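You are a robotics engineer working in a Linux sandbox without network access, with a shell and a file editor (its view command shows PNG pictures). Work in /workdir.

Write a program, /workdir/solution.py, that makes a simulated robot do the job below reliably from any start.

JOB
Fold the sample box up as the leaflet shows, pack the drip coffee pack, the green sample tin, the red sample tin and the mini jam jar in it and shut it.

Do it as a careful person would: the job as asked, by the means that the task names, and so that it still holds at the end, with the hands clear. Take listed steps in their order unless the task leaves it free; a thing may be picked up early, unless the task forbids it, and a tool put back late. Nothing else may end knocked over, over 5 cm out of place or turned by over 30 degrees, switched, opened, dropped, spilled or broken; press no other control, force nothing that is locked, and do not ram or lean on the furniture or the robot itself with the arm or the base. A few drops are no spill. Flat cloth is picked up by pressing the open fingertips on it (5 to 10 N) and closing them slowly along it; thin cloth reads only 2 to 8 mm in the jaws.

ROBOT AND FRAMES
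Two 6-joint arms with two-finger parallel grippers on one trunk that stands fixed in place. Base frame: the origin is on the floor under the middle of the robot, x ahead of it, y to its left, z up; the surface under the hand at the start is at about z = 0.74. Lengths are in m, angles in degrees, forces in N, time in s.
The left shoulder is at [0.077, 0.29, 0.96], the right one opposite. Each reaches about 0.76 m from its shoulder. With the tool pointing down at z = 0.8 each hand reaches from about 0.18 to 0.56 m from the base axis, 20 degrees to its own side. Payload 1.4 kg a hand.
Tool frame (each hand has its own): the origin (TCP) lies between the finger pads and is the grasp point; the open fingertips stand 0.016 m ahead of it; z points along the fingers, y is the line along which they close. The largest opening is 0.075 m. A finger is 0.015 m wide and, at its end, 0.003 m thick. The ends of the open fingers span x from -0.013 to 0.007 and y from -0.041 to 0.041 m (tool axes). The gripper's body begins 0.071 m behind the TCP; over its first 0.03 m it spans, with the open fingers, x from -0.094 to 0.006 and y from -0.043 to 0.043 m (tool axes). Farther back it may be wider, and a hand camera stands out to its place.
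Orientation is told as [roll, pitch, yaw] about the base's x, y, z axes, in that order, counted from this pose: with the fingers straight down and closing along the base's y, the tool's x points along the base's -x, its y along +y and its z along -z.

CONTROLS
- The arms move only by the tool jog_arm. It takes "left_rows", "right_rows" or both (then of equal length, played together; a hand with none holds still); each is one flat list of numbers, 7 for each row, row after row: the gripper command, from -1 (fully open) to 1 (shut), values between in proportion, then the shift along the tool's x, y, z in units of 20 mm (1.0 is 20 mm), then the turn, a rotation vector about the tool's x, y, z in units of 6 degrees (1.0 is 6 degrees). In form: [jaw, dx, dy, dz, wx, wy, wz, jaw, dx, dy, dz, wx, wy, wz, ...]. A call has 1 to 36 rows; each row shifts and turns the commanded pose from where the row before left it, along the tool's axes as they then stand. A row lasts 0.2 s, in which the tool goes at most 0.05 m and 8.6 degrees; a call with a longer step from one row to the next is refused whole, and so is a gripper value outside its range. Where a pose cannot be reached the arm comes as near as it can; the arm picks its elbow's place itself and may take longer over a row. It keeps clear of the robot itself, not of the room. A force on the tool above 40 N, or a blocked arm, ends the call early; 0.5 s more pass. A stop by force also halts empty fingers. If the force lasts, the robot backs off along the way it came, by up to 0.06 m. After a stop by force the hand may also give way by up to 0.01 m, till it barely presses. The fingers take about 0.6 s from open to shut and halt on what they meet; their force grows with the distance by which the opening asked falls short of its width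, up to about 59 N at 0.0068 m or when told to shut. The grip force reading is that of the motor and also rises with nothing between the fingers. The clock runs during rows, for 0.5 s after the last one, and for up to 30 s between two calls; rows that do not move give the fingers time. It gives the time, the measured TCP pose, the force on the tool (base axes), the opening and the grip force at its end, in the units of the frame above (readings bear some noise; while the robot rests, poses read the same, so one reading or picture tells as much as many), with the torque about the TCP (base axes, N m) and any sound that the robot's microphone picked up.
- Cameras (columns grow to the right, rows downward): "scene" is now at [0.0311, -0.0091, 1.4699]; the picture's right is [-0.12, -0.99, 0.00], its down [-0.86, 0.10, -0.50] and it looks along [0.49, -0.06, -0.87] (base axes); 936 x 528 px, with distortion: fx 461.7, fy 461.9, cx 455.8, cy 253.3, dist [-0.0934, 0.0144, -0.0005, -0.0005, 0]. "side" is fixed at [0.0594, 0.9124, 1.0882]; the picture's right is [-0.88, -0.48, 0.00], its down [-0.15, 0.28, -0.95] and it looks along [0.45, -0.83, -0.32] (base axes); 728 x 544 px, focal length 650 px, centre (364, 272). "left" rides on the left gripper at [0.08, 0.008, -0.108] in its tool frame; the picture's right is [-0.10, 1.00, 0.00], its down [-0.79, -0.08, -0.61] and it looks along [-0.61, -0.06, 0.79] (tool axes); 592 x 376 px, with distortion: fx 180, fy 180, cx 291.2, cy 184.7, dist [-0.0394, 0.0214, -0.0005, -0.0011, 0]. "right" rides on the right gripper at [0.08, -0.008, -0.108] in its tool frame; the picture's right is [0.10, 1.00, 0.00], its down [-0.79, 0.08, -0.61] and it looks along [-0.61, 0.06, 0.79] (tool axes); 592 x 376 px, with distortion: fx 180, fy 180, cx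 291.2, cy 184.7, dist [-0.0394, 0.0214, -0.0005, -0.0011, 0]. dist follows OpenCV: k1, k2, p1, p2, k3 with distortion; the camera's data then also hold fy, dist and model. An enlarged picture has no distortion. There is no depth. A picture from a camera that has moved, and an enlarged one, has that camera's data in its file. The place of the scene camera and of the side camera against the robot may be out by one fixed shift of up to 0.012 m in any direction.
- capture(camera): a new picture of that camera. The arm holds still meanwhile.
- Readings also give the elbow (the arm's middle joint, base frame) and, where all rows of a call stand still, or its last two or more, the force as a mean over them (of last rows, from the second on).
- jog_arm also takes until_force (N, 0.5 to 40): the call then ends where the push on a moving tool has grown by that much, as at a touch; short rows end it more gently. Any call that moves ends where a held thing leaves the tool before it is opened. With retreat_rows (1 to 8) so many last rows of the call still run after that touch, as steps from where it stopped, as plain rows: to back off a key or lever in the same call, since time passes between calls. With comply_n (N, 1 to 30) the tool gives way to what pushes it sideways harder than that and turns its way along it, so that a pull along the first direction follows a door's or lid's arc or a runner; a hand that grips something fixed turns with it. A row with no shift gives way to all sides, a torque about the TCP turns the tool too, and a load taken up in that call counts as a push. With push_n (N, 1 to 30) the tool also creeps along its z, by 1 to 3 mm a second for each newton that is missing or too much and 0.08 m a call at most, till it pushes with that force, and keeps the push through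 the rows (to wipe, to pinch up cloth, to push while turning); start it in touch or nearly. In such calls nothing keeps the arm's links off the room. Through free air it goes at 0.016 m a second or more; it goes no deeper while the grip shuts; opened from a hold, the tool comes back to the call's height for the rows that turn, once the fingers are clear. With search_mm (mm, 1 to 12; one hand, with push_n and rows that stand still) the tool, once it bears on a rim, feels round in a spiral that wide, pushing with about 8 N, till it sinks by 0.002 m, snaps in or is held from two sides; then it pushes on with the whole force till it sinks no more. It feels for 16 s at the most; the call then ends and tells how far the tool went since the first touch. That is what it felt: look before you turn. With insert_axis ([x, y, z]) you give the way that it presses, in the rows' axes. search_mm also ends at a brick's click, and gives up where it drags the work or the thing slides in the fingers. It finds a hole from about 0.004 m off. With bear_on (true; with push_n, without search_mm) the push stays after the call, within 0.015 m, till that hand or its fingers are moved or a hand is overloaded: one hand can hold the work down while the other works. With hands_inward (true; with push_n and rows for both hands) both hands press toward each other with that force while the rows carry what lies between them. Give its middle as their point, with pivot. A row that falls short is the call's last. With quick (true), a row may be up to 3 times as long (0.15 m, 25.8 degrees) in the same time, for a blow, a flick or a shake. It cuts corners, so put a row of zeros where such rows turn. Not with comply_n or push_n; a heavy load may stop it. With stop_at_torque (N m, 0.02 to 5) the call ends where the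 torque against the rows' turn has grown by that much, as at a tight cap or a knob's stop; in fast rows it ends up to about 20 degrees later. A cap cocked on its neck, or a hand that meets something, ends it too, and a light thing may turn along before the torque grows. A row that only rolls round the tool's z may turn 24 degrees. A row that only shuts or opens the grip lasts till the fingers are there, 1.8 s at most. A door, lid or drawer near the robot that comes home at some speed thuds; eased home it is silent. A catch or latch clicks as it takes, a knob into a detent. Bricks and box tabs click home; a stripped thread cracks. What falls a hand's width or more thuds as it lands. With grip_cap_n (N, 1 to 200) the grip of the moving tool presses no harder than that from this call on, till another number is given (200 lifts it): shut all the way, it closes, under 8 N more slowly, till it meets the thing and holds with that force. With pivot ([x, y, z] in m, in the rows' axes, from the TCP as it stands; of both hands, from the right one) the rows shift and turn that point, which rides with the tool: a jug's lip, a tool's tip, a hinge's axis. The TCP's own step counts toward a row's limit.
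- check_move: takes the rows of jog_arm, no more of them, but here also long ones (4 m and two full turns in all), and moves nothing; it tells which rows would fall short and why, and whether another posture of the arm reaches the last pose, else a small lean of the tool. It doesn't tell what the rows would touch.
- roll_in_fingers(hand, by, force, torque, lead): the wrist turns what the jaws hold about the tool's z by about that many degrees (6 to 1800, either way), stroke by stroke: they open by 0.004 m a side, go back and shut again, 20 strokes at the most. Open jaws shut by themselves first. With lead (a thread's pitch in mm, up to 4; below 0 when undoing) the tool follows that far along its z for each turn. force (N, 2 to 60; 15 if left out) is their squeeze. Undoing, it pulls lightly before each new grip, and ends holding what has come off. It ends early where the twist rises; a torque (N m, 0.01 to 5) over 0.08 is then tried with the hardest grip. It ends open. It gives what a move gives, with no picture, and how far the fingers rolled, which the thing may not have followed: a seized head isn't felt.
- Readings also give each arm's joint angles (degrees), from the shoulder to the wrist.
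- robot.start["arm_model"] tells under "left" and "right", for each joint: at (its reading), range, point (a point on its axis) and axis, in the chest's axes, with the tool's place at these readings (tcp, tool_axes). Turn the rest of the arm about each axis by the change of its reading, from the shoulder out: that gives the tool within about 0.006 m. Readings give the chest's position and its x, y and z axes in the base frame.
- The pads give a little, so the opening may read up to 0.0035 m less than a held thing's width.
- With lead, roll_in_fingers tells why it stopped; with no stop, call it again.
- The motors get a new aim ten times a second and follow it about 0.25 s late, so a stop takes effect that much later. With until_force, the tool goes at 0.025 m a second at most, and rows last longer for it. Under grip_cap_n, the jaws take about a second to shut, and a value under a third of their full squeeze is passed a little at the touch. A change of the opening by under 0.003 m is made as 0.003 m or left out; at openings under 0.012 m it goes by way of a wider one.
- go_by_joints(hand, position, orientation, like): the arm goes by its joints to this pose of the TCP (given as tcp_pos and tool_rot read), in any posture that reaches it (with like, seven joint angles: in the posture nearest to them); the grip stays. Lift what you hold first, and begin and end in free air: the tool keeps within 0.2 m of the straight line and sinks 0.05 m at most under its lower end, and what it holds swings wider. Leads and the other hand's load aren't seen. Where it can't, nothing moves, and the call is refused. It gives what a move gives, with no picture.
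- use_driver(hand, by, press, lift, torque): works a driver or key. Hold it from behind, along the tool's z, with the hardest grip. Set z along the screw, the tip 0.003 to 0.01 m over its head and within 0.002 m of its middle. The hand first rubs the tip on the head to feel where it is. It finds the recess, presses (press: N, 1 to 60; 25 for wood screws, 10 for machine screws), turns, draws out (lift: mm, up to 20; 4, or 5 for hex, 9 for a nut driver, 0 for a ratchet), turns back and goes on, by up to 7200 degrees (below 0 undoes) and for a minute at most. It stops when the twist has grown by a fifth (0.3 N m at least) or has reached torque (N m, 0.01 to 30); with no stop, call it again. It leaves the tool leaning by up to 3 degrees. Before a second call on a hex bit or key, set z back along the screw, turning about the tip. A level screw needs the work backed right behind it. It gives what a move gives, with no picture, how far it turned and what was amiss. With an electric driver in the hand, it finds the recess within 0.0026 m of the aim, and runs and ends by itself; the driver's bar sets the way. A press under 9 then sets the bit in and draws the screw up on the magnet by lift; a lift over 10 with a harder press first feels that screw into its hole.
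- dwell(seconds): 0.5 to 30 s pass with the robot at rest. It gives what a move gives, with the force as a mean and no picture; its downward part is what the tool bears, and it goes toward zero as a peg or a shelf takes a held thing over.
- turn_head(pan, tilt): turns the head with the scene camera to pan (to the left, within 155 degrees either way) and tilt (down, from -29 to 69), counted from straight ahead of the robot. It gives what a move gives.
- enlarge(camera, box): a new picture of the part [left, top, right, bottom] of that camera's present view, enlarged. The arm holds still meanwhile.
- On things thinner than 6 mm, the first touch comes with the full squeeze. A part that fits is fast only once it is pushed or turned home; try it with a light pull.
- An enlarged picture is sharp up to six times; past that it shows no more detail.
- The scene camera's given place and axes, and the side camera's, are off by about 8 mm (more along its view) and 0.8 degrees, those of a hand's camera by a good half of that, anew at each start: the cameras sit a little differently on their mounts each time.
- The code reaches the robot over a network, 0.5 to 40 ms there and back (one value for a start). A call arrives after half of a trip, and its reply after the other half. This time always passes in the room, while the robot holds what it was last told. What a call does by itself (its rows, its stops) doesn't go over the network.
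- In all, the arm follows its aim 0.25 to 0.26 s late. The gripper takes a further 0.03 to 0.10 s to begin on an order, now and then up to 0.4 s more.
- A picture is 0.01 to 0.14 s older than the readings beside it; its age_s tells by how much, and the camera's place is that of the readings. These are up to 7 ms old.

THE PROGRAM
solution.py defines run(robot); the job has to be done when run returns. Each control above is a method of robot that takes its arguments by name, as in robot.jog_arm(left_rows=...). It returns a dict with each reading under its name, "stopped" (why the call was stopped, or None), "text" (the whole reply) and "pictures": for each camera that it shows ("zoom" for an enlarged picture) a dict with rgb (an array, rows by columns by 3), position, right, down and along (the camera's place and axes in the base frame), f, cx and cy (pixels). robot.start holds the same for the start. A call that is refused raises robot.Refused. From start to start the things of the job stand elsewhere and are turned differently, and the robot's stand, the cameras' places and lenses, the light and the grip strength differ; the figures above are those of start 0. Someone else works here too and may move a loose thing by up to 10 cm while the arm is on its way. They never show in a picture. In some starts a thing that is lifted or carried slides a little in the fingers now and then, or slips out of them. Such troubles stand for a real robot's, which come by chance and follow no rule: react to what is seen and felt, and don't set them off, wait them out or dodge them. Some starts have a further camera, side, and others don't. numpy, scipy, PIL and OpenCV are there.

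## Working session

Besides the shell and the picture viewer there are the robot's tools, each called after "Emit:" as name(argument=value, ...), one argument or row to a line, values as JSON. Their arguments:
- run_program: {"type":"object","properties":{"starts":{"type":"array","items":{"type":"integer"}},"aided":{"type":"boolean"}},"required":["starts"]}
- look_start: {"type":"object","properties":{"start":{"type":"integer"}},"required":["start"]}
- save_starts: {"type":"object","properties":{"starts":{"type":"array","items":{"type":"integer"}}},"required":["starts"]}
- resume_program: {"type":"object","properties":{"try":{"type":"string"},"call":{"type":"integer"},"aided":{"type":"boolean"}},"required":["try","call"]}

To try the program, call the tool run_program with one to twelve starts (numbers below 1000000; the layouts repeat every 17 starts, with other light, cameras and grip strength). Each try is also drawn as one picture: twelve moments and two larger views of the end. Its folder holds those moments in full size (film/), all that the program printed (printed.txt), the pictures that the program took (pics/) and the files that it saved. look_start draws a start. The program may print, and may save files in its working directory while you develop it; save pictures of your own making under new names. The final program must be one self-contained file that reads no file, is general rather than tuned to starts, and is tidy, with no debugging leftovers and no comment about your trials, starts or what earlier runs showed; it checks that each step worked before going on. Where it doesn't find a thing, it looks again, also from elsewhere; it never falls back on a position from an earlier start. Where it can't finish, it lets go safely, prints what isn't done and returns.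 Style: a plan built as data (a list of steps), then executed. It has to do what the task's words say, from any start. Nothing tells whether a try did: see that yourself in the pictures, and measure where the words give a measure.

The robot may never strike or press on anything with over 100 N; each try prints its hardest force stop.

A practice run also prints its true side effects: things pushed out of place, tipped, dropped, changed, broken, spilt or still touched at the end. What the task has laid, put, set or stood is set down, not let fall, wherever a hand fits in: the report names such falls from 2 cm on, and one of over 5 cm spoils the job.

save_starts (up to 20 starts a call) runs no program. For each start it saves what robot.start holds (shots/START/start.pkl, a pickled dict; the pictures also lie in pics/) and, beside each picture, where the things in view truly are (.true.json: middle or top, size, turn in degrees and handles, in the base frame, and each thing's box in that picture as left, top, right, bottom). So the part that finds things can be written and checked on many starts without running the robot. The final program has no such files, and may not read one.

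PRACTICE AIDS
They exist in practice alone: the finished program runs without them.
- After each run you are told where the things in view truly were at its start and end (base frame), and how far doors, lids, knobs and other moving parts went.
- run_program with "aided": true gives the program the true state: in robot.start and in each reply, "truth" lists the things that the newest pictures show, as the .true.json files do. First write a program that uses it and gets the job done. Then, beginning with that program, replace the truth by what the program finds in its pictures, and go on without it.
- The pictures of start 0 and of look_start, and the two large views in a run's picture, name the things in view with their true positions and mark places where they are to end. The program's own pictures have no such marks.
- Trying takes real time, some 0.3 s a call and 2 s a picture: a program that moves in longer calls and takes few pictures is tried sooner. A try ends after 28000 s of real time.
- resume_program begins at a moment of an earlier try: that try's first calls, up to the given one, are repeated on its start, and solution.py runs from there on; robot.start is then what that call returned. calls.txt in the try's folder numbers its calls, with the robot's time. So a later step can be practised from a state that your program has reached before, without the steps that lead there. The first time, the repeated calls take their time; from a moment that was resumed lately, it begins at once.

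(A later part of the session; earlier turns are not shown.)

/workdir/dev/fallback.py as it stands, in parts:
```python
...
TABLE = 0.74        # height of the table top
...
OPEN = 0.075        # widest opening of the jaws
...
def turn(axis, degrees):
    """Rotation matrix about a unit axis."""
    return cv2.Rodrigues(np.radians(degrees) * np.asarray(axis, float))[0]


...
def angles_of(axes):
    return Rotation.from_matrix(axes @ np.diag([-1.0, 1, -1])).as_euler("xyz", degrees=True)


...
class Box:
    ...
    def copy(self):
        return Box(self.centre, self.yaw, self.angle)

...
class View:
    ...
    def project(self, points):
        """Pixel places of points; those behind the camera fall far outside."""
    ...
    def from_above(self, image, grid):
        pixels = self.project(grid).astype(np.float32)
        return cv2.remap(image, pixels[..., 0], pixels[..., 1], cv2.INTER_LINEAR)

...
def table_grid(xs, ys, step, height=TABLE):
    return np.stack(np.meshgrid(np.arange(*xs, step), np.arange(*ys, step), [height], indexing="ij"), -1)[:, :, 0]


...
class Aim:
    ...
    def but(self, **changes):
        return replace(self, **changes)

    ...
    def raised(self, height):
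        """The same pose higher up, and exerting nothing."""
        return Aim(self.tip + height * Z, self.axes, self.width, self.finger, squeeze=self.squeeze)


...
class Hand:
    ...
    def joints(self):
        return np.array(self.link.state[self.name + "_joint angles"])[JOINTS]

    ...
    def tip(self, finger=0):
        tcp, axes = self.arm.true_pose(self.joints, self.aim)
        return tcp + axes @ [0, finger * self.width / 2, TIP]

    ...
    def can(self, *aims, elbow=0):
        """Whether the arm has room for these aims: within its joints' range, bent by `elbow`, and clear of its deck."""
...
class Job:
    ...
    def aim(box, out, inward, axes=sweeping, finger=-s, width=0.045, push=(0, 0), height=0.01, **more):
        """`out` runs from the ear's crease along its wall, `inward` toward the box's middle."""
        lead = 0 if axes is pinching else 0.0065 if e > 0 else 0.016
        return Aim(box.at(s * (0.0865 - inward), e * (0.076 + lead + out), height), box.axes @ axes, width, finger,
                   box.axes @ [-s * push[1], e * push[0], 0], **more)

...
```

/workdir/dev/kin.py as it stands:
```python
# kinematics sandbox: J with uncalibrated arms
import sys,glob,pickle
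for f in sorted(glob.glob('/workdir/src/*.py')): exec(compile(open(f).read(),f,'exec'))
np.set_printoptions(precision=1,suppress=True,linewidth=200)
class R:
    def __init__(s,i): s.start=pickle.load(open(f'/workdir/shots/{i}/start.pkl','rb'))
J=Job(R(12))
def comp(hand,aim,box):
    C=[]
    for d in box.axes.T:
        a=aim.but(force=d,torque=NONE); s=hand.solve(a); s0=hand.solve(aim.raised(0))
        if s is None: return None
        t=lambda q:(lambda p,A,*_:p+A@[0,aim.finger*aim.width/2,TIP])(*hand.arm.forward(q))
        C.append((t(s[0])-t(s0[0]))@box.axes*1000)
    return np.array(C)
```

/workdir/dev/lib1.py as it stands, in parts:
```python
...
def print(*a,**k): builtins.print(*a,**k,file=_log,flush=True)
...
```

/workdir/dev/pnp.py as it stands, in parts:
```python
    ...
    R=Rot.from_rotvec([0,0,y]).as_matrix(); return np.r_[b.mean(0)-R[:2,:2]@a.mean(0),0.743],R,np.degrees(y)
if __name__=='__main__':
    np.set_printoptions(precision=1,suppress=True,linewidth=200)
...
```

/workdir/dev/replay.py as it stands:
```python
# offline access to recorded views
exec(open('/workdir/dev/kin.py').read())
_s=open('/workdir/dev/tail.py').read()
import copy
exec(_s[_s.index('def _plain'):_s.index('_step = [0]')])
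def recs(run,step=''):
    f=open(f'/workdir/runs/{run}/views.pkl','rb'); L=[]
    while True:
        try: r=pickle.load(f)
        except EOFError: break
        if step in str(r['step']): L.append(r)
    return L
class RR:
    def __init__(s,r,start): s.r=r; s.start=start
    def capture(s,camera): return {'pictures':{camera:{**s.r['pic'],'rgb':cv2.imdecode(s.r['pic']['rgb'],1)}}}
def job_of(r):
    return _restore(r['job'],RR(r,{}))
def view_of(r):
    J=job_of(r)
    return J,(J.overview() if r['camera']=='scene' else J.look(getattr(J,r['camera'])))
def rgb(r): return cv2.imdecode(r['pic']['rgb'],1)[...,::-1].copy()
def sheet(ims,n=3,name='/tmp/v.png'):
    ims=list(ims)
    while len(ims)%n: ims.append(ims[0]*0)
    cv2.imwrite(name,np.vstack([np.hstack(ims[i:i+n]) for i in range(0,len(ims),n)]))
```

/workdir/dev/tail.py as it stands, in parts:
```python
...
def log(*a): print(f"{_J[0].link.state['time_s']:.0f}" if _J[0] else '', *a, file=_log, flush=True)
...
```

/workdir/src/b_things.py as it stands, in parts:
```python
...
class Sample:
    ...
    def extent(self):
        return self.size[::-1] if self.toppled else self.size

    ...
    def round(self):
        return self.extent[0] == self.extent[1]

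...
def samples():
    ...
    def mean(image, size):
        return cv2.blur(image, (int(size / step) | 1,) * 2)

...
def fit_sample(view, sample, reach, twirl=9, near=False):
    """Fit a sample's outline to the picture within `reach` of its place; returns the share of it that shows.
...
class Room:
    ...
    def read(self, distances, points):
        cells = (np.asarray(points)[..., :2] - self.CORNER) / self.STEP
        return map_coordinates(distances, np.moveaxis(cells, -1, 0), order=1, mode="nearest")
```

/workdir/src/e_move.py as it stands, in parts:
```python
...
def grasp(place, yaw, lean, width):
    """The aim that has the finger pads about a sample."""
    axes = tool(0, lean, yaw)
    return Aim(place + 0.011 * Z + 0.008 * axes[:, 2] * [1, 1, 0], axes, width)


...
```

Emit:
run_program(
  starts=[200,201,202,203,204],
  aided=true,
)

```text
start 200: the program ran to its end; ended at 279 s after 226 calls; force stops 0; side effects: none; picture: runs/176_start200/film.png
truly, at the start (base frame, m): sample box middle [0.504, 0.278, 0.741], turned 21.0 degrees; drip coffee pack middle [0.328, -0.077, 0.754], turned -89.0 degrees; sample box inside top [0.504, 0.28, 0.743], turned 21.0 degrees; sample tin middle [0.463, -0.03, 0.754], turned 137.0 degrees; sample tin middle [0.31, 0.029, 0.754], turned 178.0 degrees; mini jam jar middle [0.536, 0.051, 0.757], turned 80.0 degrees; sample box left back ear middle [0.363, 0.335, 0.741], turned to 0.0 degrees (shut 90.0, open 0.0); sample box left side middle [0.4, 0.238, 0.741], turned to 0.0 degrees (shut 90.0, open 0.0); sample box left lid wing middle [0.335, 0.434, 0.741], turned to 0.0 degrees (shut 90.0, open 0.0); sample box back wall middle [0.467, 0.376, 0.741], turned to -0.0 degrees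 (shut 90.0, open 0.0); sample box left front ear middle [0.438, 0.14, 0.741], turned to -0.0 degrees (shut 90.0, open 0.0); sample box lid middle [0.431, 0.468, 0.741], turned to 0.0 degrees (shut 90.0, open 0.0); sample box front wall middle [0.542, 0.181, 0.741], turned to -0.0 degrees (shut 90.0, open 0.0); sample box wall top middle [0.552, 0.155, 0.741], turned to -0.0 degrees (shut 90.0, open 0.0); sample box lid flap middle [0.397, 0.556, 0.741], turned to 0.0 degrees (shut 90.0, open 0.0); sample box right back ear middle [0.571, 0.415, 0.741], turned to 0.0 degrees (shut 90.0, open 0.0)
truly, at the end (base frame, m): sample box middle [0.504, 0.278, 0.741], turned 21.0 degrees; drip coffee pack middle [0.34, -0.261, 0.754], turned 179.0 degrees; sample box inside top [0.504, 0.28, 0.743], turned 21.0 degrees; sample tin middle [0.495, -0.213, 0.765], turned 36.0 degrees; sample tin middle [0.391, -0.136, 0.766], turned -139.0 degrees; mini jam jar middle [0.52, -0.122, 0.761], turned 30.0 degrees; sample box left lid wing middle [0.335, 0.434, 0.741], turned to 0.0 degrees (shut 90.0, open 0.0); sample box lid flap middle [0.397, 0.556, 0.741], turned to 0.0 degrees (shut 90.0, open 0.0); sample box left back ear middle [0.363, 0.335, 0.741], turned to 0.0 degrees (shut 90.0, open 0.0); sample box lid middle [0.431, 0.468, 0.741], turned to 0.0 degrees (shut 90.0, open 0.0); sample box back wall middle [0.467, 0.376, 0.741], turned to -0.0 degrees (shut 90.0, open 0.0); sample box left side middle [0.4, 0.238, 0.741], turned to 0.0 degrees (shut 90.0, open 0.0); sample box right lid wing middle [0.524, 0.507, 0.741], turned to 0.0 degrees (shut 90.0, open 0.0); sample box right back ear middle [0.571, 0.415, 0.741], turned to 0.0 degrees (shut 90.0, open 0.0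); sample box left front ear middle [0.438, 0.14, 0.741], turned to -0.0 degrees (shut 90.0, open 0.0)
truly, parts that move: sample box left back ear turns from 90 (shut) to 0 (open) degrees: 0 at the start, 0 to 0 on the way, 0 at the end; sample box left side turns from 90 (shut) to 0 (open) degrees: 0 at the start, 0 to 0 on the way, 0 at the end; sample box left lid wing turns from 90 (shut) to 0 (open) degrees: 0 at the start, 0 to 0 on the way, 0 at the end; sample box back wall turns from 90 (shut) to 0 (open) degrees: -0 at the start, -0 to -0 on the way, -0 at the end; sample box left front ear turns from 90 (shut) to 0 (open) degrees: -0 at the start, -0 to -0 on the way, -0 at the end; sample box lid turns from 90 (shut) to 0 (open) degrees: 0 at the start, 0 to 0 on the way, 0 at the end; sample box front wall turns from 90 (shut) to 0 (open) degrees: -0 at the start, -0 to -0 on the way, -0 at the end; sample box wall top turns from 90 (shut) to 0 (open) degrees: -0 at the start, -0 to -0 on the way, -0 at the end

start 201: the program ran to its end; ended at 269 s after 224 calls; force stops 0; side effects: none; picture: runs/176_start201/film.png
truly, at the start (base frame, m): sample box middle [0.337, 0.298, 0.741], turned 21.0 degrees; drip coffee pack middle [0.379, -0.083, 0.754], turned 174.0 degrees; sample box inside top [0.337, 0.3, 0.743], turned 21.0 degrees; sample tin middle [0.479, -0.147, 0.754], turned 91.0 degrees; sample tin middle [0.542, 0.089, 0.754], turned -5.0 degrees; mini jam jar middle [0.287, 0.006, 0.757], turned -12.0 degrees; sample box left side middle [0.233, 0.259, 0.741], turned to 0.0 degrees (shut 90.0, open 0.0); sample box front wall middle [0.374, 0.2, 0.741], turned to -0.0 degrees (shut 90.0, open 0.0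); sample box left front ear middle [0.27, 0.161, 0.741], turned to -0.0 degrees (shut 90.0, open 0.0); sample box wall top middle [0.384, 0.174, 0.741], turned to -0.0 degrees (shut 90.0, open 0.0); sample box inner wall middle [0.394, 0.148, 0.741], turned to -0.0 degrees (shut 90.0, open 0.0); sample box back wall middle [0.301, 0.396, 0.741], turned to -0.0 degrees (shut 90.0, open 0.0); sample box left back ear middle [0.196, 0.356, 0.741], turned to 0.0 degrees (shut 90.0, open 0.0); sample box right side middle [0.442, 0.337, 0.741], turned to 0.0 degrees (shut 90.0, open 0.0); sample box right front ear middle [0.479, 0.239, 0.741], turned to -0.0 degrees (shut 90.0, open 0.0); sample box right back ear middle [0.405, 0.434, 0.741], turned to 0.0 degrees (shut 90.0, open 0.0)
truly, at the end (base frame, m): sample box middle [0.337, 0.298, 0.741], turned 21.0 degrees; drip coffee pack middle [0.42, -0.276, 0.754], turned 179.0 degrees; sample box inside top [0.337, 0.3, 0.743], turned 21.0 degrees; sample tin middle [0.516, -0.256, 0.755], turned 90.0 degrees; sample tin middle [0.407, -0.157, 0.766], turned 4.0 degrees; mini jam jar middle [0.517, -0.15, 0.761], turned -145.0 degrees; sample box lid middle [0.266, 0.488, 0.741], turned to 0.0 degrees (shut 90.0, open 0.0); sample box back wall middle [0.301, 0.396, 0.741], turned to -0.0 degrees (shut 90.0, open 0.0); sample box left lid wing middle [0.17, 0.456, 0.741], turned to 0.0 degrees (shut 90.0, open 0.0); sample box left back ear middle [0.196, 0.356, 0.741], turned to 0.0 degrees (shut 90.0, open 0.0); sample box lid flap middle [0.233, 0.577, 0.741], turned to 0.0 degrees (shut 90.0, open 0.0); sample box right lid wing middle [0.359, 0.527, 0.741], turned to 0.0 degrees (shut 90.0, open 0.0); sample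 box right back ear middle [0.405, 0.434, 0.741], turned to 0.0 degrees (shut 90.0, open 0.0); sample box left side middle [0.233, 0.259, 0.741], turned to 0.0 degrees (shut 90.0, open 0.0); sample box right side middle [0.442, 0.337, 0.741], turned to 0.0 degrees (shut 90.0, open 0.0); sample box front wall middle [0.374, 0.2, 0.741], turned to -0.0 degrees (shut 90.0, open 0.0)
truly, parts that move: sample box left side turns from 90 (shut) to 0 (open) degrees: 0 at the start, 0 to 0 on the way, 0 at the end; sample box front wall turns from 90 (shut) to 0 (open) degrees: -0 at the start, -0 to -0 on the way, -0 at the end; sample box left front ear turns from 90 (shut) to 0 (open) degrees: -0 at the start, -0 to -0 on the way, -0 at the end; sample box wall top turns from 90 (shut) to 0 (open) degrees: -0 at the start, -0 to -0 on the way, -0 at the end; sample box inner wall turns from 90 (shut) to 0 (open) degrees: -0 at the start, -0 to -0 on the way, -0 at the end; sample box back wall turns from 90 (shut) to 0 (open) degrees: -0 at the start, -0 to -0 on the way, -0 at the end; sample box left back ear turns from 90 (shut) to 0 (open) degrees: 0 at the start, 0 to 0 on the way, 0 at the end; sample box right side turns from 90 (shut) to 0 (open) degrees: 0 at the start, 0 to 0 on the way, 0 at the end

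start 202: the program ran to its end; ended at 332 s after 279 calls; force stops 1, the hardest at 40 N; side effects: none; picture: runs/176_start202/film.png
truly, at the start (base frame, m): sample box middle [0.383, 0.217, 0.741], turned 26.0 degrees; drip coffee pack middle [0.446, -0.053, 0.754], turned 31.0 degrees; sample box inside top [0.383, 0.219, 0.743], turned 26.0 degrees; sample tin middle [0.546, 0.001, 0.754], turned 141.0 degrees; sample tin middle [0.648, -0.125, 0.754], turned 108.0 degrees; mini jam jar middle [0.359, -0.162, 0.757], turned -145.0 degrees; sample box back wall middle [0.338, 0.311, 0.741], turned to -0.0 degrees (shut 90.0, open 0.0); sample box left side middle [0.283, 0.168, 0.741], turned to 0.0 degrees (shut 90.0, open 0.0); sample box left back ear middle [0.238, 0.262, 0.741], turned to 0.0 degrees (shut 90.0, open 0.0); sample box right side middle [0.484, 0.266, 0.741], turned to -0.0 degrees (shut 90.0, open 0.0); sample box front wall middle [0.429, 0.123, 0.741], turned to -0.0 degrees (shut 90.0, open 0.0); sample box right back ear middle [0.439, 0.359, 0.741], turned to 0.0 degrees (shut 90.0, open 0.0); sample box wall top middle [0.441, 0.098, 0.741], turned to -0.0 degrees (shut 90.0, open 0.0); sample box left front ear middle [0.329, 0.074, 0.741], turned to -0.0 degrees (shut 90.0, open 0.0); sample box lid middle [0.295, 0.4, 0.741], turned to -0.0 degrees (shut 90.0, open 0.0); sample box right front ear middle [0.53, 0.171, 0.741], turned to -0.0 degrees (shut 90.0, open 0.0)
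truly, at the end (base frame, m): sample box middle [0.383, 0.217, 0.741], turned 26.0 degrees; drip coffee pack middle [0.45, -0.259, 0.754], turned -1.0 degrees; sample box inside top [0.383, 0.219, 0.743], turned 26.0 degrees; sample tin middle [0.52, -0.133, 0.766], turned 136.0 degrees; sample tin middle [0.406, -0.13, 0.766], turned -136.0 degrees; mini jam jar middle [0.354, -0.236, 0.757], turned -140.0 degrees; sample box lid flap middle [0.254, 0.485, 0.741], turned to 0.0 degrees (shut 90.0, open 0.0); sample box lid middle [0.295, 0.4, 0.741], turned to -0.0 degrees (shut 90.0, open 0.0); sample box left lid wing middle [0.202, 0.359, 0.741], turned to 0.0 degrees (shut 90.0, open 0.0); sample box right lid wing middle [0.385, 0.447, 0.741], turned to 0.0 degrees (shut 90.0, open 0.0); sample box back wall middle [0.338, 0.311, 0.741], turned to -0.0 degrees (shut 90.0, open 0.0); sample box left back ear middle [0.238, 0.262, 0.741], turned to 0.0 degrees (shut 90.0, open 0.0); sample box right back ear middle [0.439, 0.359, 0.741], turned to 0.0 degrees (shut 90.0, open 0.0); sample box left side middle [0.283, 0.168, 0.741], turned to 0.0 degrees (shut 90.0, open 0.0); sample box right side middle [0.484, 0.266, 0.741], turned to -0.0 degrees (shut 90.0, open 0.0); sample box front wall middle [0.429, 0.123, 0.741], turned to -0.0 degrees (shut 90.0, open 0.0)
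truly, parts that move: sample box back wall turns from 90 (shut) to 0 (open) degrees: -0 at the start, -0 to -0 on the way, -0 at the end; sample box left side turns from 90 (shut) to 0 (open) degrees: 0 at the start, 0 to 0 on the way, 0 at the end; sample box left back ear turns from 90 (shut) to 0 (open) degrees: 0 at the start, 0 to 0 on the way, 0 at the end; sample box right side turns from 90 (shut) to 0 (open) degrees: -0 at the start, -0 to -0 on the way, -0 at the end; sample box front wall turns from 90 (shut) to 0 (open) degrees: -0 at the start, -0 to -0 on the way, -0 at the end; sample box right back ear turns from 90 (shut) to 0 (open) degrees: 0 at the start, 0 to 0 on the way, 0 at the end; sample box wall top turns from 90 (shut) to 0 (open) degrees: -0 at the start, -0 to -0 on the way, -0 at the end; sample box left front ear turns from 90 (shut) to 0 (open) degrees: -0 at the start, -0 to -0 on the way, -0 at the end
The jam jar has slipped out of the fingers; looking for it.

start 203: the program ran to its end; ended at 271 s after 225 calls; force stops 0; side effects: none; picture: runs/176_start203/film.png
truly, at the start (base frame, m): sample box middle [0.33, 0.201, 0.741], turned -4.0 degrees; drip coffee pack middle [0.34, -0.142, 0.754], turned -177.0 degrees; sample box inside top [0.33, 0.202, 0.743], turned -4.0 degrees; sample tin middle [0.522, -0.167, 0.754], turned -86.0 degrees; sample tin middle [0.384, -0.055, 0.754], turned 156.0 degrees; mini jam jar middle [0.549, 0.052, 0.757], turned 116.0 degrees; sample box front wall middle [0.323, 0.097, 0.741], turned to -0.0 degrees (shut 90.0, open 0.0); sample box wall top middle [0.321, 0.068, 0.741], turned to -0.0 degrees (shut 90.0, open 0.0); sample box inner wall middle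 [0.319, 0.04, 0.741], turned to -0.0 degrees (shut 90.0, open 0.0); sample box left front ear middle [0.211, 0.103, 0.741], turned to -0.0 degrees (shut 90.0, open 0.0); sample box right front ear middle [0.434, 0.088, 0.741], turned to -0.0 degrees (shut 90.0, open 0.0); sample box left side middle [0.218, 0.208, 0.741], turned to 0.0 degrees (shut 90.0, open 0.0); sample box right side middle [0.441, 0.193, 0.741], turned to 0.0 degrees (shut 90.0, open 0.0); sample box back wall middle [0.337, 0.305, 0.741], turned to -0.0 degrees (shut 90.0, open 0.0); sample box left back ear middle [0.225, 0.311, 0.741], turned to 0.0 degrees (shut 90.0, open 0.0); sample box right back ear middle [0.448, 0.297, 0.741], turned to 0.0 degrees (shut 90.0, open 0.0)
truly, at the end (base frame, m): sample box middle [0.33, 0.201, 0.741], turned -4.0 degrees; drip coffee pack middle [0.349, -0.27, 0.754], turned -179.0 degrees; sample box inside top [0.33, 0.202, 0.743], turned -4.0 degrees; sample tin middle [0.496, -0.229, 0.766], turned -167.0 degrees; sample tin middle [0.475, -0.115, 0.766], turned 95.0 degrees; mini jam jar middle [0.38, -0.12, 0.761], turned -171.0 degrees; sample box left lid wing middle [0.242, 0.413, 0.741], turned to 0.0 degrees (shut 90.0, open 0.0); sample box lid flap middle [0.349, 0.498, 0.741], turned to 0.0 degrees (shut 90.0, open 0.0); sample box lid middle [0.343, 0.403, 0.741], turned to 0.0 degrees (shut 90.0, open 0.0); sample box left back ear middle [0.225, 0.311, 0.741], turned to 0.0 degrees (shut 90.0, open 0.0); sample box back wall middle [0.337, 0.305, 0.741], turned to -0.0 degrees (shut 90.0, open 0.0); sample box right lid wing middle [0.444, 0.4, 0.741], turned to 0.0 degrees (shut 90.0, open 0.0); sample box left side middle [0.218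, 0.208, 0.741], turned to 0.0 degrees (shut 90.0, open 0.0); sample box right back ear middle [0.448, 0.297, 0.741], turned to 0.0 degrees (shut 90.0, open 0.0); sample box right side middle [0.441, 0.193, 0.741], turned to 0.0 degrees (shut 90.0, open 0.0); sample box left front ear middle [0.211, 0.103, 0.741], turned to -0.0 degrees (shut 90.0, open 0.0)
truly, parts that move: sample box front wall turns from 90 (shut) to 0 (open) degrees: -0 at the start, -0 to -0 on the way, -0 at the end; sample box wall top turns from 90 (shut) to 0 (open) degrees: -0 at the start, -0 to -0 on the way, -0 at the end; sample box inner wall turns from 90 (shut) to 0 (open) degrees: -0 at the start, -0 to -0 on the way, -0 at the end; sample box left front ear turns from 90 (shut) to 0 (open) degrees: -0 at the start, -0 to -0 on the way, -0 at the end; sample box right front ear turns from 90 (shut) to 0 (open) degrees: -0 at the start, -0 to -0 on the way, -0 at the end; sample box left side turns from 90 (shut) to 0 (open) degrees: 0 at the start, 0 to 0 on the way, 0 at the end; sample box right side turns from 90 (shut) to 0 (open) degrees: 0 at the start, 0 to 0 on the way, 0 at the end; sample box back wall turns from 90 (shut) to 0 (open) degrees: -0 at the start, -0 to -0 on the way, -0 at the end

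start 204: the program ran to its end; ended at 291 s after 228 calls; force stops 0; side effects: none; picture: runs/176_start204/film.png
truly, at the start (base frame, m): sample box middle [0.388, 0.19, 0.741], turned 11.0 degrees; drip coffee pack middle [0.442, -0.24, 0.754], turned 178.0 degrees; sample box inside top [0.388, 0.192, 0.743], turned 11.0 degrees; sample tin middle [0.529, -0.028, 0.754], turned 130.0 degrees; sample tin middle [0.666, -0.145, 0.754], turned -112.0 degrees; mini jam jar middle [0.455, -0.121, 0.757], turned -110.0 degrees; sample box left side middle [0.279, 0.17, 0.741], turned to 0.0 degrees (shut 90.0, open 0.0); sample box front wall middle [0.408, 0.088, 0.741], turned to -0.0 degrees (shut 90.0, open 0.0); sample box back wall middle [0.369, 0.293, 0.741], turned to -0.0 degrees (shut 90.0, open 0.0); sample box left front ear middle [0.298, 0.067, 0.741], turned to -0.0 degrees (shut 90.0, open 0.0); sample box wall top middle [0.413, 0.06, 0.741], turned to -0.0 degrees (shut 90.0, open 0.0); sample box left back ear middle [0.26, 0.272, 0.741], turned to 0.0 degrees (shut 90.0, open 0.0); sample box right side middle [0.498, 0.211, 0.741], turned to 0.0 degrees (shut 90.0, open 0.0); sample box inner wall middle [0.418, 0.033, 0.741], turned to 0.0 degrees (shut 90.0, open 0.0); sample box right front ear middle [0.517, 0.108, 0.741], turned to -0.0 degrees (shut 90.0, open 0.0); sample box right back ear middle [0.479, 0.313, 0.741], turned to 0.0 degrees (shut 90.0, open 0.0)
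truly, at the end (base frame, m): sample box middle [0.388, 0.19, 0.741], turned 11.0 degrees; drip coffee pack middle [0.45, -0.278, 0.754], turned 180.0 degrees; sample box inside top [0.388, 0.192, 0.743], turned 11.0 degrees; sample tin middle [0.333, -0.253, 0.755], turned 130.0 degrees; sample tin middle [0.418, -0.138, 0.766], turned 168.0 degrees; mini jam jar middle [0.526, -0.124, 0.761], turned 83.0 degrees; sample box lid flap middle [0.333, 0.483, 0.741], turned to 0.0 degrees (shut 90.0, open 0.0); sample box left lid wing middle [0.251, 0.375, 0.741], turned to 0.0 degrees (shut 90.0, open 0.0); sample box lid middle [0.351, 0.39, 0.741], turned to 0.0 degrees (shut 90.0, open 0.0); sample box left back ear middle [0.26, 0.272, 0.741], turned to 0.0 degrees (shut 90.0, open 0.0); sample box right lid wing middle [0.45, 0.412, 0.741], turned to 0.0 degrees (shut 90.0, open 0.0); sample box back wall middle [0.369, 0.293, 0.741], turned to -0.0 degrees (shut 90.0, open 0.0); sample box right back ear middle [0.479, 0.313, 0.741], turned to 0.0 degrees (shut 90.0, open 0.0); sample box left side middle [0.279, 0.17, 0.741], turned to 0.0 degrees (shut 90.0, open 0.0); sample box right side middle [0.498, 0.211, 0.741], turned to 0.0 degrees (shut 90.0, open 0.0)
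truly, parts that move: sample box left side turns from 90 (shut) to 0 (open) degrees: 0 at the start, 0 to 0 on the way, 0 at the end; sample box front wall turns from 90 (shut) to 0 (open) degrees: -0 at the start, -0 to -0 on the way, -0 at the end; sample box back wall turns from 90 (shut) to 0 (open) degrees: -0 at the start, -0 to -0 on the way, -0 at the end; sample box left front ear turns from 90 (shut) to 0 (open) degrees: -0 at the start, -0 to -0 on the way, -0 at the end; sample box wall top turns from 90 (shut) to 0 (open) degrees: -0 at the start, -0 to -0 on the way, -0 at the end; sample box left back ear turns from 90 (shut) to 0 (open) degrees: 0 at the start, 0 to 0 on the way, 0 at the end; sample box right side turns from 90 (shut) to 0 (open) degrees: 0 at the start, 0 to 0 on the way, 0 at the end; sample box inner wall turns from 90 (shut) to 0 (open) degrees: 0 at the start, 0 to 0 on the way, 0 at the end
```

```bash
cd /workdir; for s in 200 201 202 203 204; do echo "-- $s"; grep -E "laid|top toward|no way|cannot|trouble|!!|^[0-9]+ -- " runs/176_start$s/log.txt | sed -E "s/\{'name.*'centre'/centre/; s/'size.*'yaw'/yaw/; s/'box.*//" | cut -c1-150; done
cat > /tmp/ly3.py <<'EOF'
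exec(open('/workdir/dev/replay.py').read())
import re
data=[]
for st in range(200,205):
    run=f'176_start{st}'; L=[r for r in recs(run,'snap') if 'pic' in r]
    tops={m[0]:float(m[1]) for m in re.findall(r"laid (\w+ \w+).*\n\d+ top toward (\S+)",open(f'/workdir/runs/{run}/log.txt').read())}
    for r in L:
        if r['camera']!='right': continue
        J,v=view_of(r); s=[x for x in J.samples if x.name==r['step'][5:]][0]
        c=[t for k,t in r['truth'].items() if s.name.split()[-1] in k and 'centre' in t]; t=min(c,key=lambda t:np.linalg.norm(t['centre'][:2]-s.place[:2]))
        data.append((st,r,J,v,s,t,tops.get(s.name)))
if __name__=='__main__':
    ims=[]
    for st,r,J,v,s,t,top in data[::2]:
        g=table_grid((s.place[0]+0.05,s.place[0]-0.05),(s.place[1]+0.05,s.place[1]-0.05),-0.1/170,TABLE+0.026)[:170,:170]
        im=v.from_above(rgb(r),g); cv2.putText(im,f"{st} t{t['tilt']} {np.linalg.norm((v.eye-s.place)[:2])*1000:.0f}",(2,12),0,0.42,(0,255,255)); ims.append(im)
    sheet(ims,9)
EOF
python3 /tmp/ly3.py
```

```text
-- 200
207 laid red tin centre: [0.391, -0.136, 0.766], yaw: -139.0, 'tilt': 88, 'foot_top_z': [0.73, 0.801]}
207 top toward 313.7082808685202
235 laid jam jar centre: [0.51, -0.123, 0.761], yaw: 28.0, 'tilt': 90, 'foot_top_z': [0.731, 0.792]}
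235 top toward 295.9349151735375
240 trouble the jam jar is not to be seen
271 laid green tin centre: [0.495, -0.213, 0.765], yaw: 36.0, 'tilt': 86, 'foot_top_z': [0.728, 0.803]}
271 top toward 129.0385144119278
279 -- clear the work place (call 226)
-- 201
213 laid red tin centre: [0.394, -0.156, 0.766], yaw: 4.0, 'tilt': 89, 'foot_top_z': [0.728, 0.803]}
213 top toward 94.1393295337671
258 laid jam jar centre: [0.517, -0.15, 0.761], yaw: -145.0, 'tilt': 90, 'foot_top_z': [0.731, 0.792]}
258 top toward 129.3887384542812
263 trouble the jam jar is not to be seen
267 no way green tin
269 -- clear the work place (call 224)
-- 202
70    !! stopped in row 6 (right hand): the held thing left the tool carry
248 laid red tin centre: [0.405, -0.13, 0.766], yaw: -134.0, 'tilt': 88, 'foot_top_z': [0.736, 0.796]}
248 top toward 126.89372942006807
260    !! stopped in row 3 (right hand): force 40 N take
298 trouble the jam jar cannot be gripped
323 laid green tin centre: [0.406, -0.13, 0.766], yaw: -136.0, 'tilt': 89, 'foot_top_z': [0.736, 0.796]}
323 top toward 227.8733059957081
332 -- clear the work place (call 279)
-- 203
202 laid red tin centre: [0.475, -0.115, 0.766], yaw: 95.0, 'tilt': 88, 'foot_top_z': [0.736, 0.796]}
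202 top toward 184.52991000391148
232 laid jam jar centre: [0.38, -0.12, 0.761], yaw: -171.0, 'tilt': 90, 'foot_top_z': [0.731, 0.792]}
232 top toward 278.96337624254187
237 trouble the jam jar is not to be seen
263 laid green tin centre: [0.496, -0.229, 0.766], yaw: -167.0, 'tilt': 88, 'foot_top_z': [0.736, 0.796]}
263 top toward 272.9031686939424
271 -- clear the work place (call 225)
-- 204
246 laid red tin centre: [0.418, -0.138, 0.766], yaw: 168.0, 'tilt': 89, 'foot_top_z': [0.73, 0.801]}
246 top toward 254.33539834818194
251 trouble the red tin is not to be seen
280 laid jam jar centre: [0.526, -0.124, 0.761], yaw: 83.0, 'tilt': 90, 'foot_top_z': [0.731, 0.792]}
280 top toward 173.03536749148614
285 trouble the jam jar is not to be seen
289 no way green tin
291 -- clear the work place (call 228)
```

View /tmp/v.png

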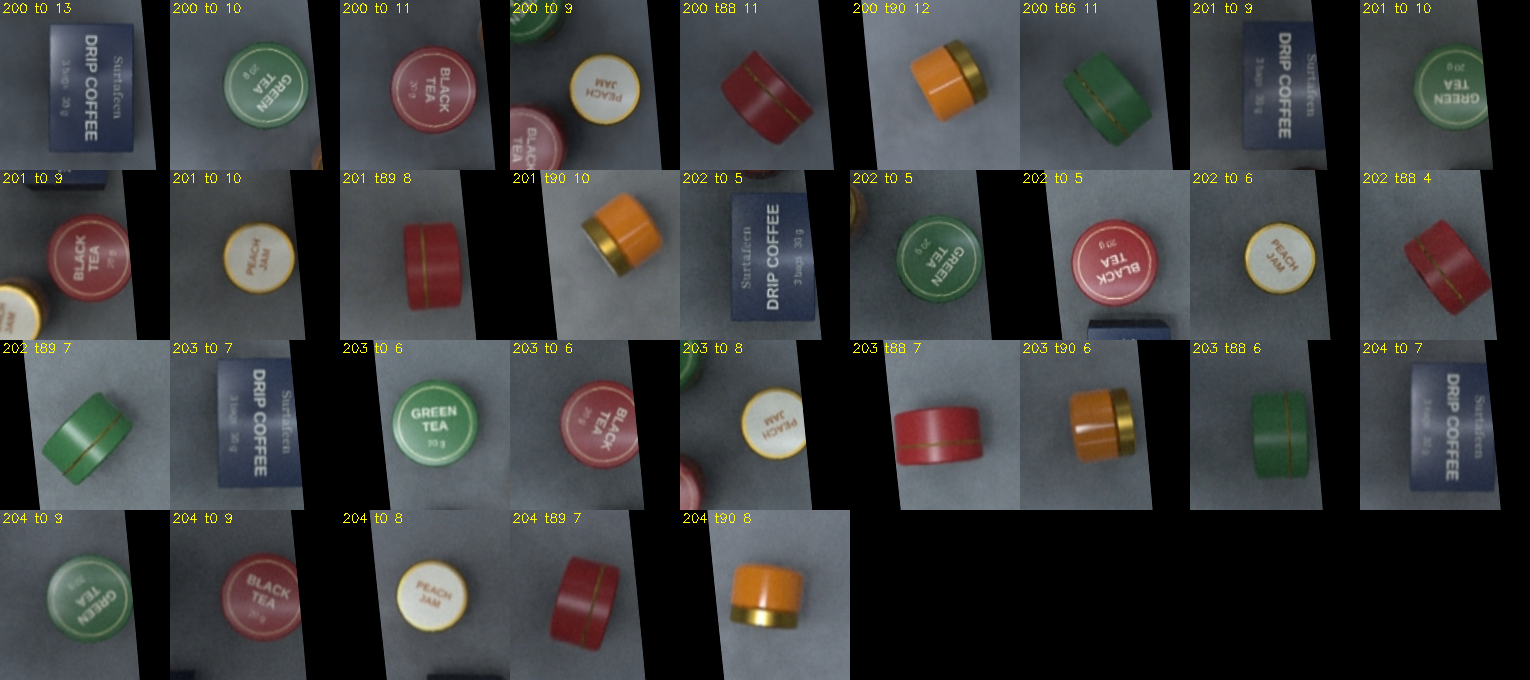

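```bash
cd /workdir; cat > /tmp/ly4.py <<'EOF'
__name__='x'
exec(open('/tmp/ly3.py').read())
for st,r,J,v,s,t,top in data:
    p=s.place.copy(); s.toppled=False
    a=fit_sample(v,s,0.024); pa=s.place
    s.place=p; s.toppled=True
    b=fit_sample(v,s,0.024,90)
    # profile
    h=s.size[2]; xs=np.linspace(-0.36,0.36,19)*h
    pts=s.place+np.stack(np.meshgrid(xs,np.linspace(-0.01,0.01,7),[s.extent[2]-0.001],indexing='ij'),-1)[:,:,0]@turn(Z,s.yaw).T
    hue=np.abs(np.log((v.colour[...,0]+0.05)/(v.colour[...,1]+0.05)))
    prof=v.read(hue,v.project(pts)).mean(1); yaw=s.yaw+(180 if xs[prof.argmin()]<0 else 0)
    print(st,s.name,'tilt',t['tilt'],f'up {a:.2f} top {b:.2f} diff {b-a:5.2f}', f'yaw err {(yaw-top+180)%360-180:.0f} at {xs[prof.argmin()]*1000:.0f} {prof.min():.2f}/{np.median(prof):.2f}' if t['tilt']>45 else '')
EOF
python3 /tmp/ly4.py | awk '{printf "%s%s", $0, (NR%2?"  ||  ":"\n")}'; sed -n '/top toward 126/,/cannot be gripped/p' runs/176_start202/log.txt | cut -c1-200
```

```text
200 coffee pack tilt 0 up 0.88 top 0.63 diff -0.24   ||  200 coffee pack tilt 0 up 0.90 top 0.62 diff -0.27 
200 green tin tilt 0 up 1.00 top 0.73 diff -0.27   ||  200 green tin tilt 0 up 1.00 top 0.75 diff -0.25 
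200 red tin tilt 0 up 1.00 top 0.77 diff -0.23   ||  200 red tin tilt 0 up 1.00 top 0.73 diff -0.27 
200 jam jar tilt 0 up 1.00 top 0.85 diff -0.15   ||  200 jam jar tilt 0 up 1.00 top 0.92 diff -0.08 
200 red tin tilt 88 up 0.60 top 1.00 diff  0.40 yaw err 0 at 5 0.51/0.87  ||  200 red tin tilt 88 up 0.69 top 1.00 diff  0.31 yaw err 1 at 3 0.56/0.89
200 jam jar tilt 90 up 1.00 top 1.00 diff  0.00 yaw err 2 at 11 0.22/0.55  ||  200 jam jar tilt 90 up 0.96 top 1.00 diff  0.04 yaw err 2 at 11 0.22/0.54
200 green tin tilt 86 up 0.50 top 1.00 diff  0.50 yaw err 0 at -5 0.08/0.43  ||  200 green tin tilt 86 up 0.56 top 1.00 diff  0.44 yaw err -1 at -2 0.09/0.41
201 coffee pack tilt 0 up 0.84 top 0.57 diff -0.28   ||  201 coffee pack tilt 0 up 0.88 top 0.53 diff -0.34 
201 green tin tilt 0 up 1.00 top 0.69 diff -0.31   ||  201 green tin tilt 0 up 1.00 top 0.74 diff -0.26 
201 red tin tilt 0 up 1.00 top 0.80 diff -0.20   ||  201 red tin tilt 0 up 1.00 top 0.88 diff -0.12 
201 jam jar tilt 0 up 1.00 top 0.90 diff -0.10   ||  201 jam jar tilt 0 up 1.00 top 0.92 diff -0.08 
201 red tin tilt 89 up 0.74 top 1.00 diff  0.26 yaw err -1 at -5 0.46/0.93  ||  201 red tin tilt 89 up 0.59 top 1.00 diff  0.41 yaw err -1 at -5 0.49/0.92
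201 jam jar tilt 90 up 0.88 top 1.00 diff  0.12 yaw err -3 at -12 0.22/0.55  ||  201 jam jar tilt 90 up 0.98 top 1.00 diff  0.02 yaw err -2 at -12 0.21/0.55
202 coffee pack tilt 0 up 0.94 top 0.67 diff -0.28   ||  202 coffee pack tilt 0 up 1.00 top 0.63 diff -0.37 
202 green tin tilt 0 up 1.00 top 0.75 diff -0.25   ||  202 green tin tilt 0 up 1.00 top 0.77 diff -0.23 
202 red tin tilt 0 up 1.00 top 0.77 diff -0.23   ||  202 red tin tilt 0 up 1.00 top 0.81 diff -0.19 
202 jam jar tilt 0 up 1.00 top 0.89 diff -0.11   ||  202 jam jar tilt 0 up 1.00 top 0.85 diff -0.15 
202 red tin tilt 88 up 0.67 top 1.00 diff  0.33 yaw err 0 at -5 0.51/0.87  ||  202 red tin tilt 88 up 0.52 top 1.00 diff  0.48 yaw err 0 at -3 0.54/0.87
202 green tin tilt 89 up 0.50 top 1.00 diff  0.50 yaw err -2 at -3 0.12/0.36  ||  202 green tin tilt 89 up 0.56 top 1.00 diff  0.44 yaw err -2 at -5 0.09/0.37
203 coffee pack tilt 0 up 0.75 top 0.63 diff -0.12   ||  203 coffee pack tilt 0 up 0.83 top 0.53 diff -0.30 
203 green tin tilt 0 up 1.00 top 0.71 diff -0.29   ||  203 green tin tilt 0 up 1.00 top 0.84 diff -0.16 
203 red tin tilt 0 up 1.00 top 0.81 diff -0.19   ||  203 red tin tilt 0 up 1.00 top 0.81 diff -0.19 
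203 jam jar tilt 0 up 1.00 top 1.00 diff  0.00   ||  203 jam jar tilt 0 up 1.00 top 0.90 diff -0.10 
203 red tin tilt 88 up 0.54 top 1.00 diff  0.46 yaw err 1 at -5 0.56/0.85  ||  203 red tin tilt 88 up 0.50 top 1.00 diff  0.50 yaw err -0 at -5 0.55/0.81
203 jam jar tilt 90 up 0.90 top 1.00 diff  0.10 yaw err -2 at 10 0.23/0.51  ||  203 jam jar tilt 90 up 0.96 top 1.00 diff  0.04 yaw err -1 at 12 0.22/0.48
203 green tin tilt 88 up 0.71 top 1.00 diff  0.29 yaw err -0 at 5 0.05/0.40  ||  203 green tin tilt 88 up 0.51 top 1.00 diff  0.49 yaw err 0 at 3 0.06/0.40
204 coffee pack tilt 0 up 0.83 top 0.63 diff -0.20   ||  204 coffee pack tilt 0 up 0.94 top 0.57 diff -0.37 
204 green tin tilt 0 up 1.00 top 0.75 diff -0.25   ||  204 green tin tilt 0 up 1.00 top 0.65 diff -0.35 
204 red tin tilt 0 up 1.00 top 0.79 diff -0.21   ||  204 red tin tilt 0 up 1.00 top 0.81 diff -0.19 
204 jam jar tilt 0 up 1.00 top 0.88 diff -0.12   ||  204 jam jar tilt 0 up 1.00 top 0.94 diff -0.06 
204 red tin tilt 89 up 0.58 top 1.00 diff  0.42 yaw err 0 at -5 0.53/0.82  ||  204 red tin tilt 89 up 0.56 top 1.00 diff  0.44 yaw err 0 at -5 0.56/0.84
204 jam jar tilt 90 up 0.94 top 1.00 diff  0.06 yaw err 0 at -12 0.19/0.54  ||  204 jam jar tilt 90 up 0.93 top 1.00 diff  0.07 yaw err -0 at -12 0.19/0.46
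248 top toward 126.89372942006807
251   red tin 1.00 [ 409.5 -137.5] moved [ 7.5 -1.5] err [ 4.5 -7.5] z0.766 t88
254 snap red tin [ 409.5 -137.5  740. ] {'name': 'sample tin', 'centre': [0.405, -0.13, 0.766], 'size': [0.052, 0.052, 0.029], 'yaw': -134.0, 'tilt': 88, 'foot_top_z': [0.736, 0.796]}
260    !! stopped in row 3 (right hand): force 40 N take
298 trouble the jam jar cannot be gripped
```

```bash
cd /workdir; cat > /tmp/q.py <<'EOF'
exec(open('/workdir/dev/replay.py').read())
L=[r for r in recs('176_start202','lay') if 'pic' in r and 254<r['job'][1]['time_s']<300]
ims=[]
for r in L[:6]:
    J,v=view_of(r); h=J.right; s=J.samples[3]
    print(round(r['job'][1]['time_s']),r['camera'],angles_of(h.axes).round(),(h.tip()*1000).round(),(h.aim.tip*1000).round(),h.joints.round(),(s.place*1000).round()); ims.append(rgb(r))
sheet(ims[:3],3)
EOF
python3 /tmp/q.py; grep -n "" runs/176_start202/calls.txt | awk '$2>254 && $2<272' | cut -c1-80 | tr '\n' ';'
```

```text
256 right [-0. 30. 60.] [ 347. -239.  822.] [ 347. -240.  821.] [ 26.  49.  81.  80. 105. -30.] [ 349. -236.  740.]
258 right [ 0. 30. 60.] [ 342. -243.  786.] [ 341. -245.  783.] [ 26.  52.  85.  73. 106. -30.] [ 343. -242.  740.]
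264 right [ 0. 30. 60.] [ 343. -245.  824.] [ 345. -245.  827.] [ 26.  48.  83.  79. 106. -30.] [ 347. -242.  746.]
266 right [-0. 30. 60.] [ 340. -246.  793.] [ 341. -247.  789.] [ 26.  50.  86.  73. 106. -30.] [ 343. -243.  746.]
272 right [ 0. 30. 60.] [ 342. -245.  821.] [ 341. -246.  824.] [ 26.  48.  84.  79. 106. -30.] [ 343. -243.  743.]
273 right [-0. 30. 60.] [ 341. -244.  789.] [ 341. -246.  786.] [ 26.  51.  86.  73. 106. -30.] [ 343. -242.  743.]
201:201 254.2 s jog_arm;202:202 254.3 s capture;203:203 255.3 s go_by_joints;204:204 256.3 s jog_arm;205:205 256.3 s capture;206:206 257.5 s jog_arm;207:207 257.6 s capture;208:208 258.6 s jog_arm;209:209 259.7 s jog_arm;210:210 260.6 s jog_arm;211:211 262.6 s jog_arm;212:212 263.3 s go_by_joints;213:213 264.3 s jog_arm;214:214 264.3 s capture;215:215 265.5 s jog_arm;216:216 265.6 s capture;217:217 266.6 s jog_arm;218:218 267.5 s jog_arm;219:219 268.6 s jog_arm;220:220 270.6 s jog_arm;221:221 271.6 s jog_arm;222:222 271.6 s capture;
```

View /tmp/v.png

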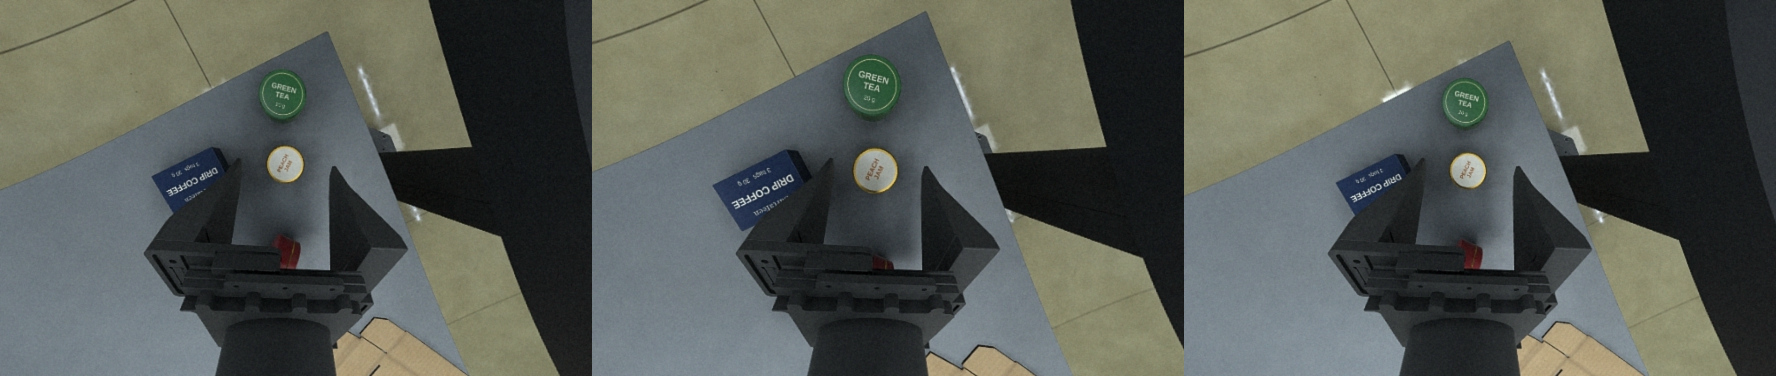

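```bash
cd /workdir; cat > /tmp/reach2.py <<'EOF'
exec(open('/workdir/dev/replay.py').read())
for run in ('176_start200','176_start203'):
  r=[r for r in recs(run,'snap') if 'pic' in r][1]; J=job_of(r); h=J.right
  print(run,h.arm.shift.round(3))
  for y in np.arange(-0.42,-0.14,0.04):
    row=[]
    for yaw in (-60,75,90,100):
        c=''
        for x in np.arange(0.32,0.56,0.02):
            p=np.array([x,y,TABLE]); A=[grasp(p,yaw+d,l,OPEN) for l in (22,-40) for d in (-6,6)]; A+=[a.but(tip=a.tip+0.008*(X+Y)) for a in A]
            c+='#' if h.can(*A,*[a.raised(0.08) for a in A]) else '.'
        row.append(c)
    print(f'{y:.2f}',' | '.join(row))
EOF
python3 /tmp/reach2.py
```

```text
176_start200 [ 0. -0. -0.]
-0.42 ..#####...... | .....#######. | ............. | .............
-0.38 ..######..... | .###########. | ............. | .............
-0.34 .########.... | ###########.. | .......####.. | .............
-0.30 #########.... | ###########.. | ############. | .............
-0.26 ##########... | ##########... | ############. | ###########..
-0.22 ##########... | #########.... | ###########.. | ############.
-0.18 .#########... | ########..... | ##########... | ###########..
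176_start203 [-0. -0.  0.]
-0.42 #####........ | ......####... | ............. | .............
-0.38 ######....... | ..########... | ............. | .............
-0.34 #######...... | #########.... | ............. | .............
-0.30 #######...... | #########.... | ...########.. | .............
-0.26 ########..... | ########..... | ##########... | .............
-0.22 ########..... | #######...... | #########.... | ##########...
-0.18 ########..... | #####........ | ########..... | #########....
```

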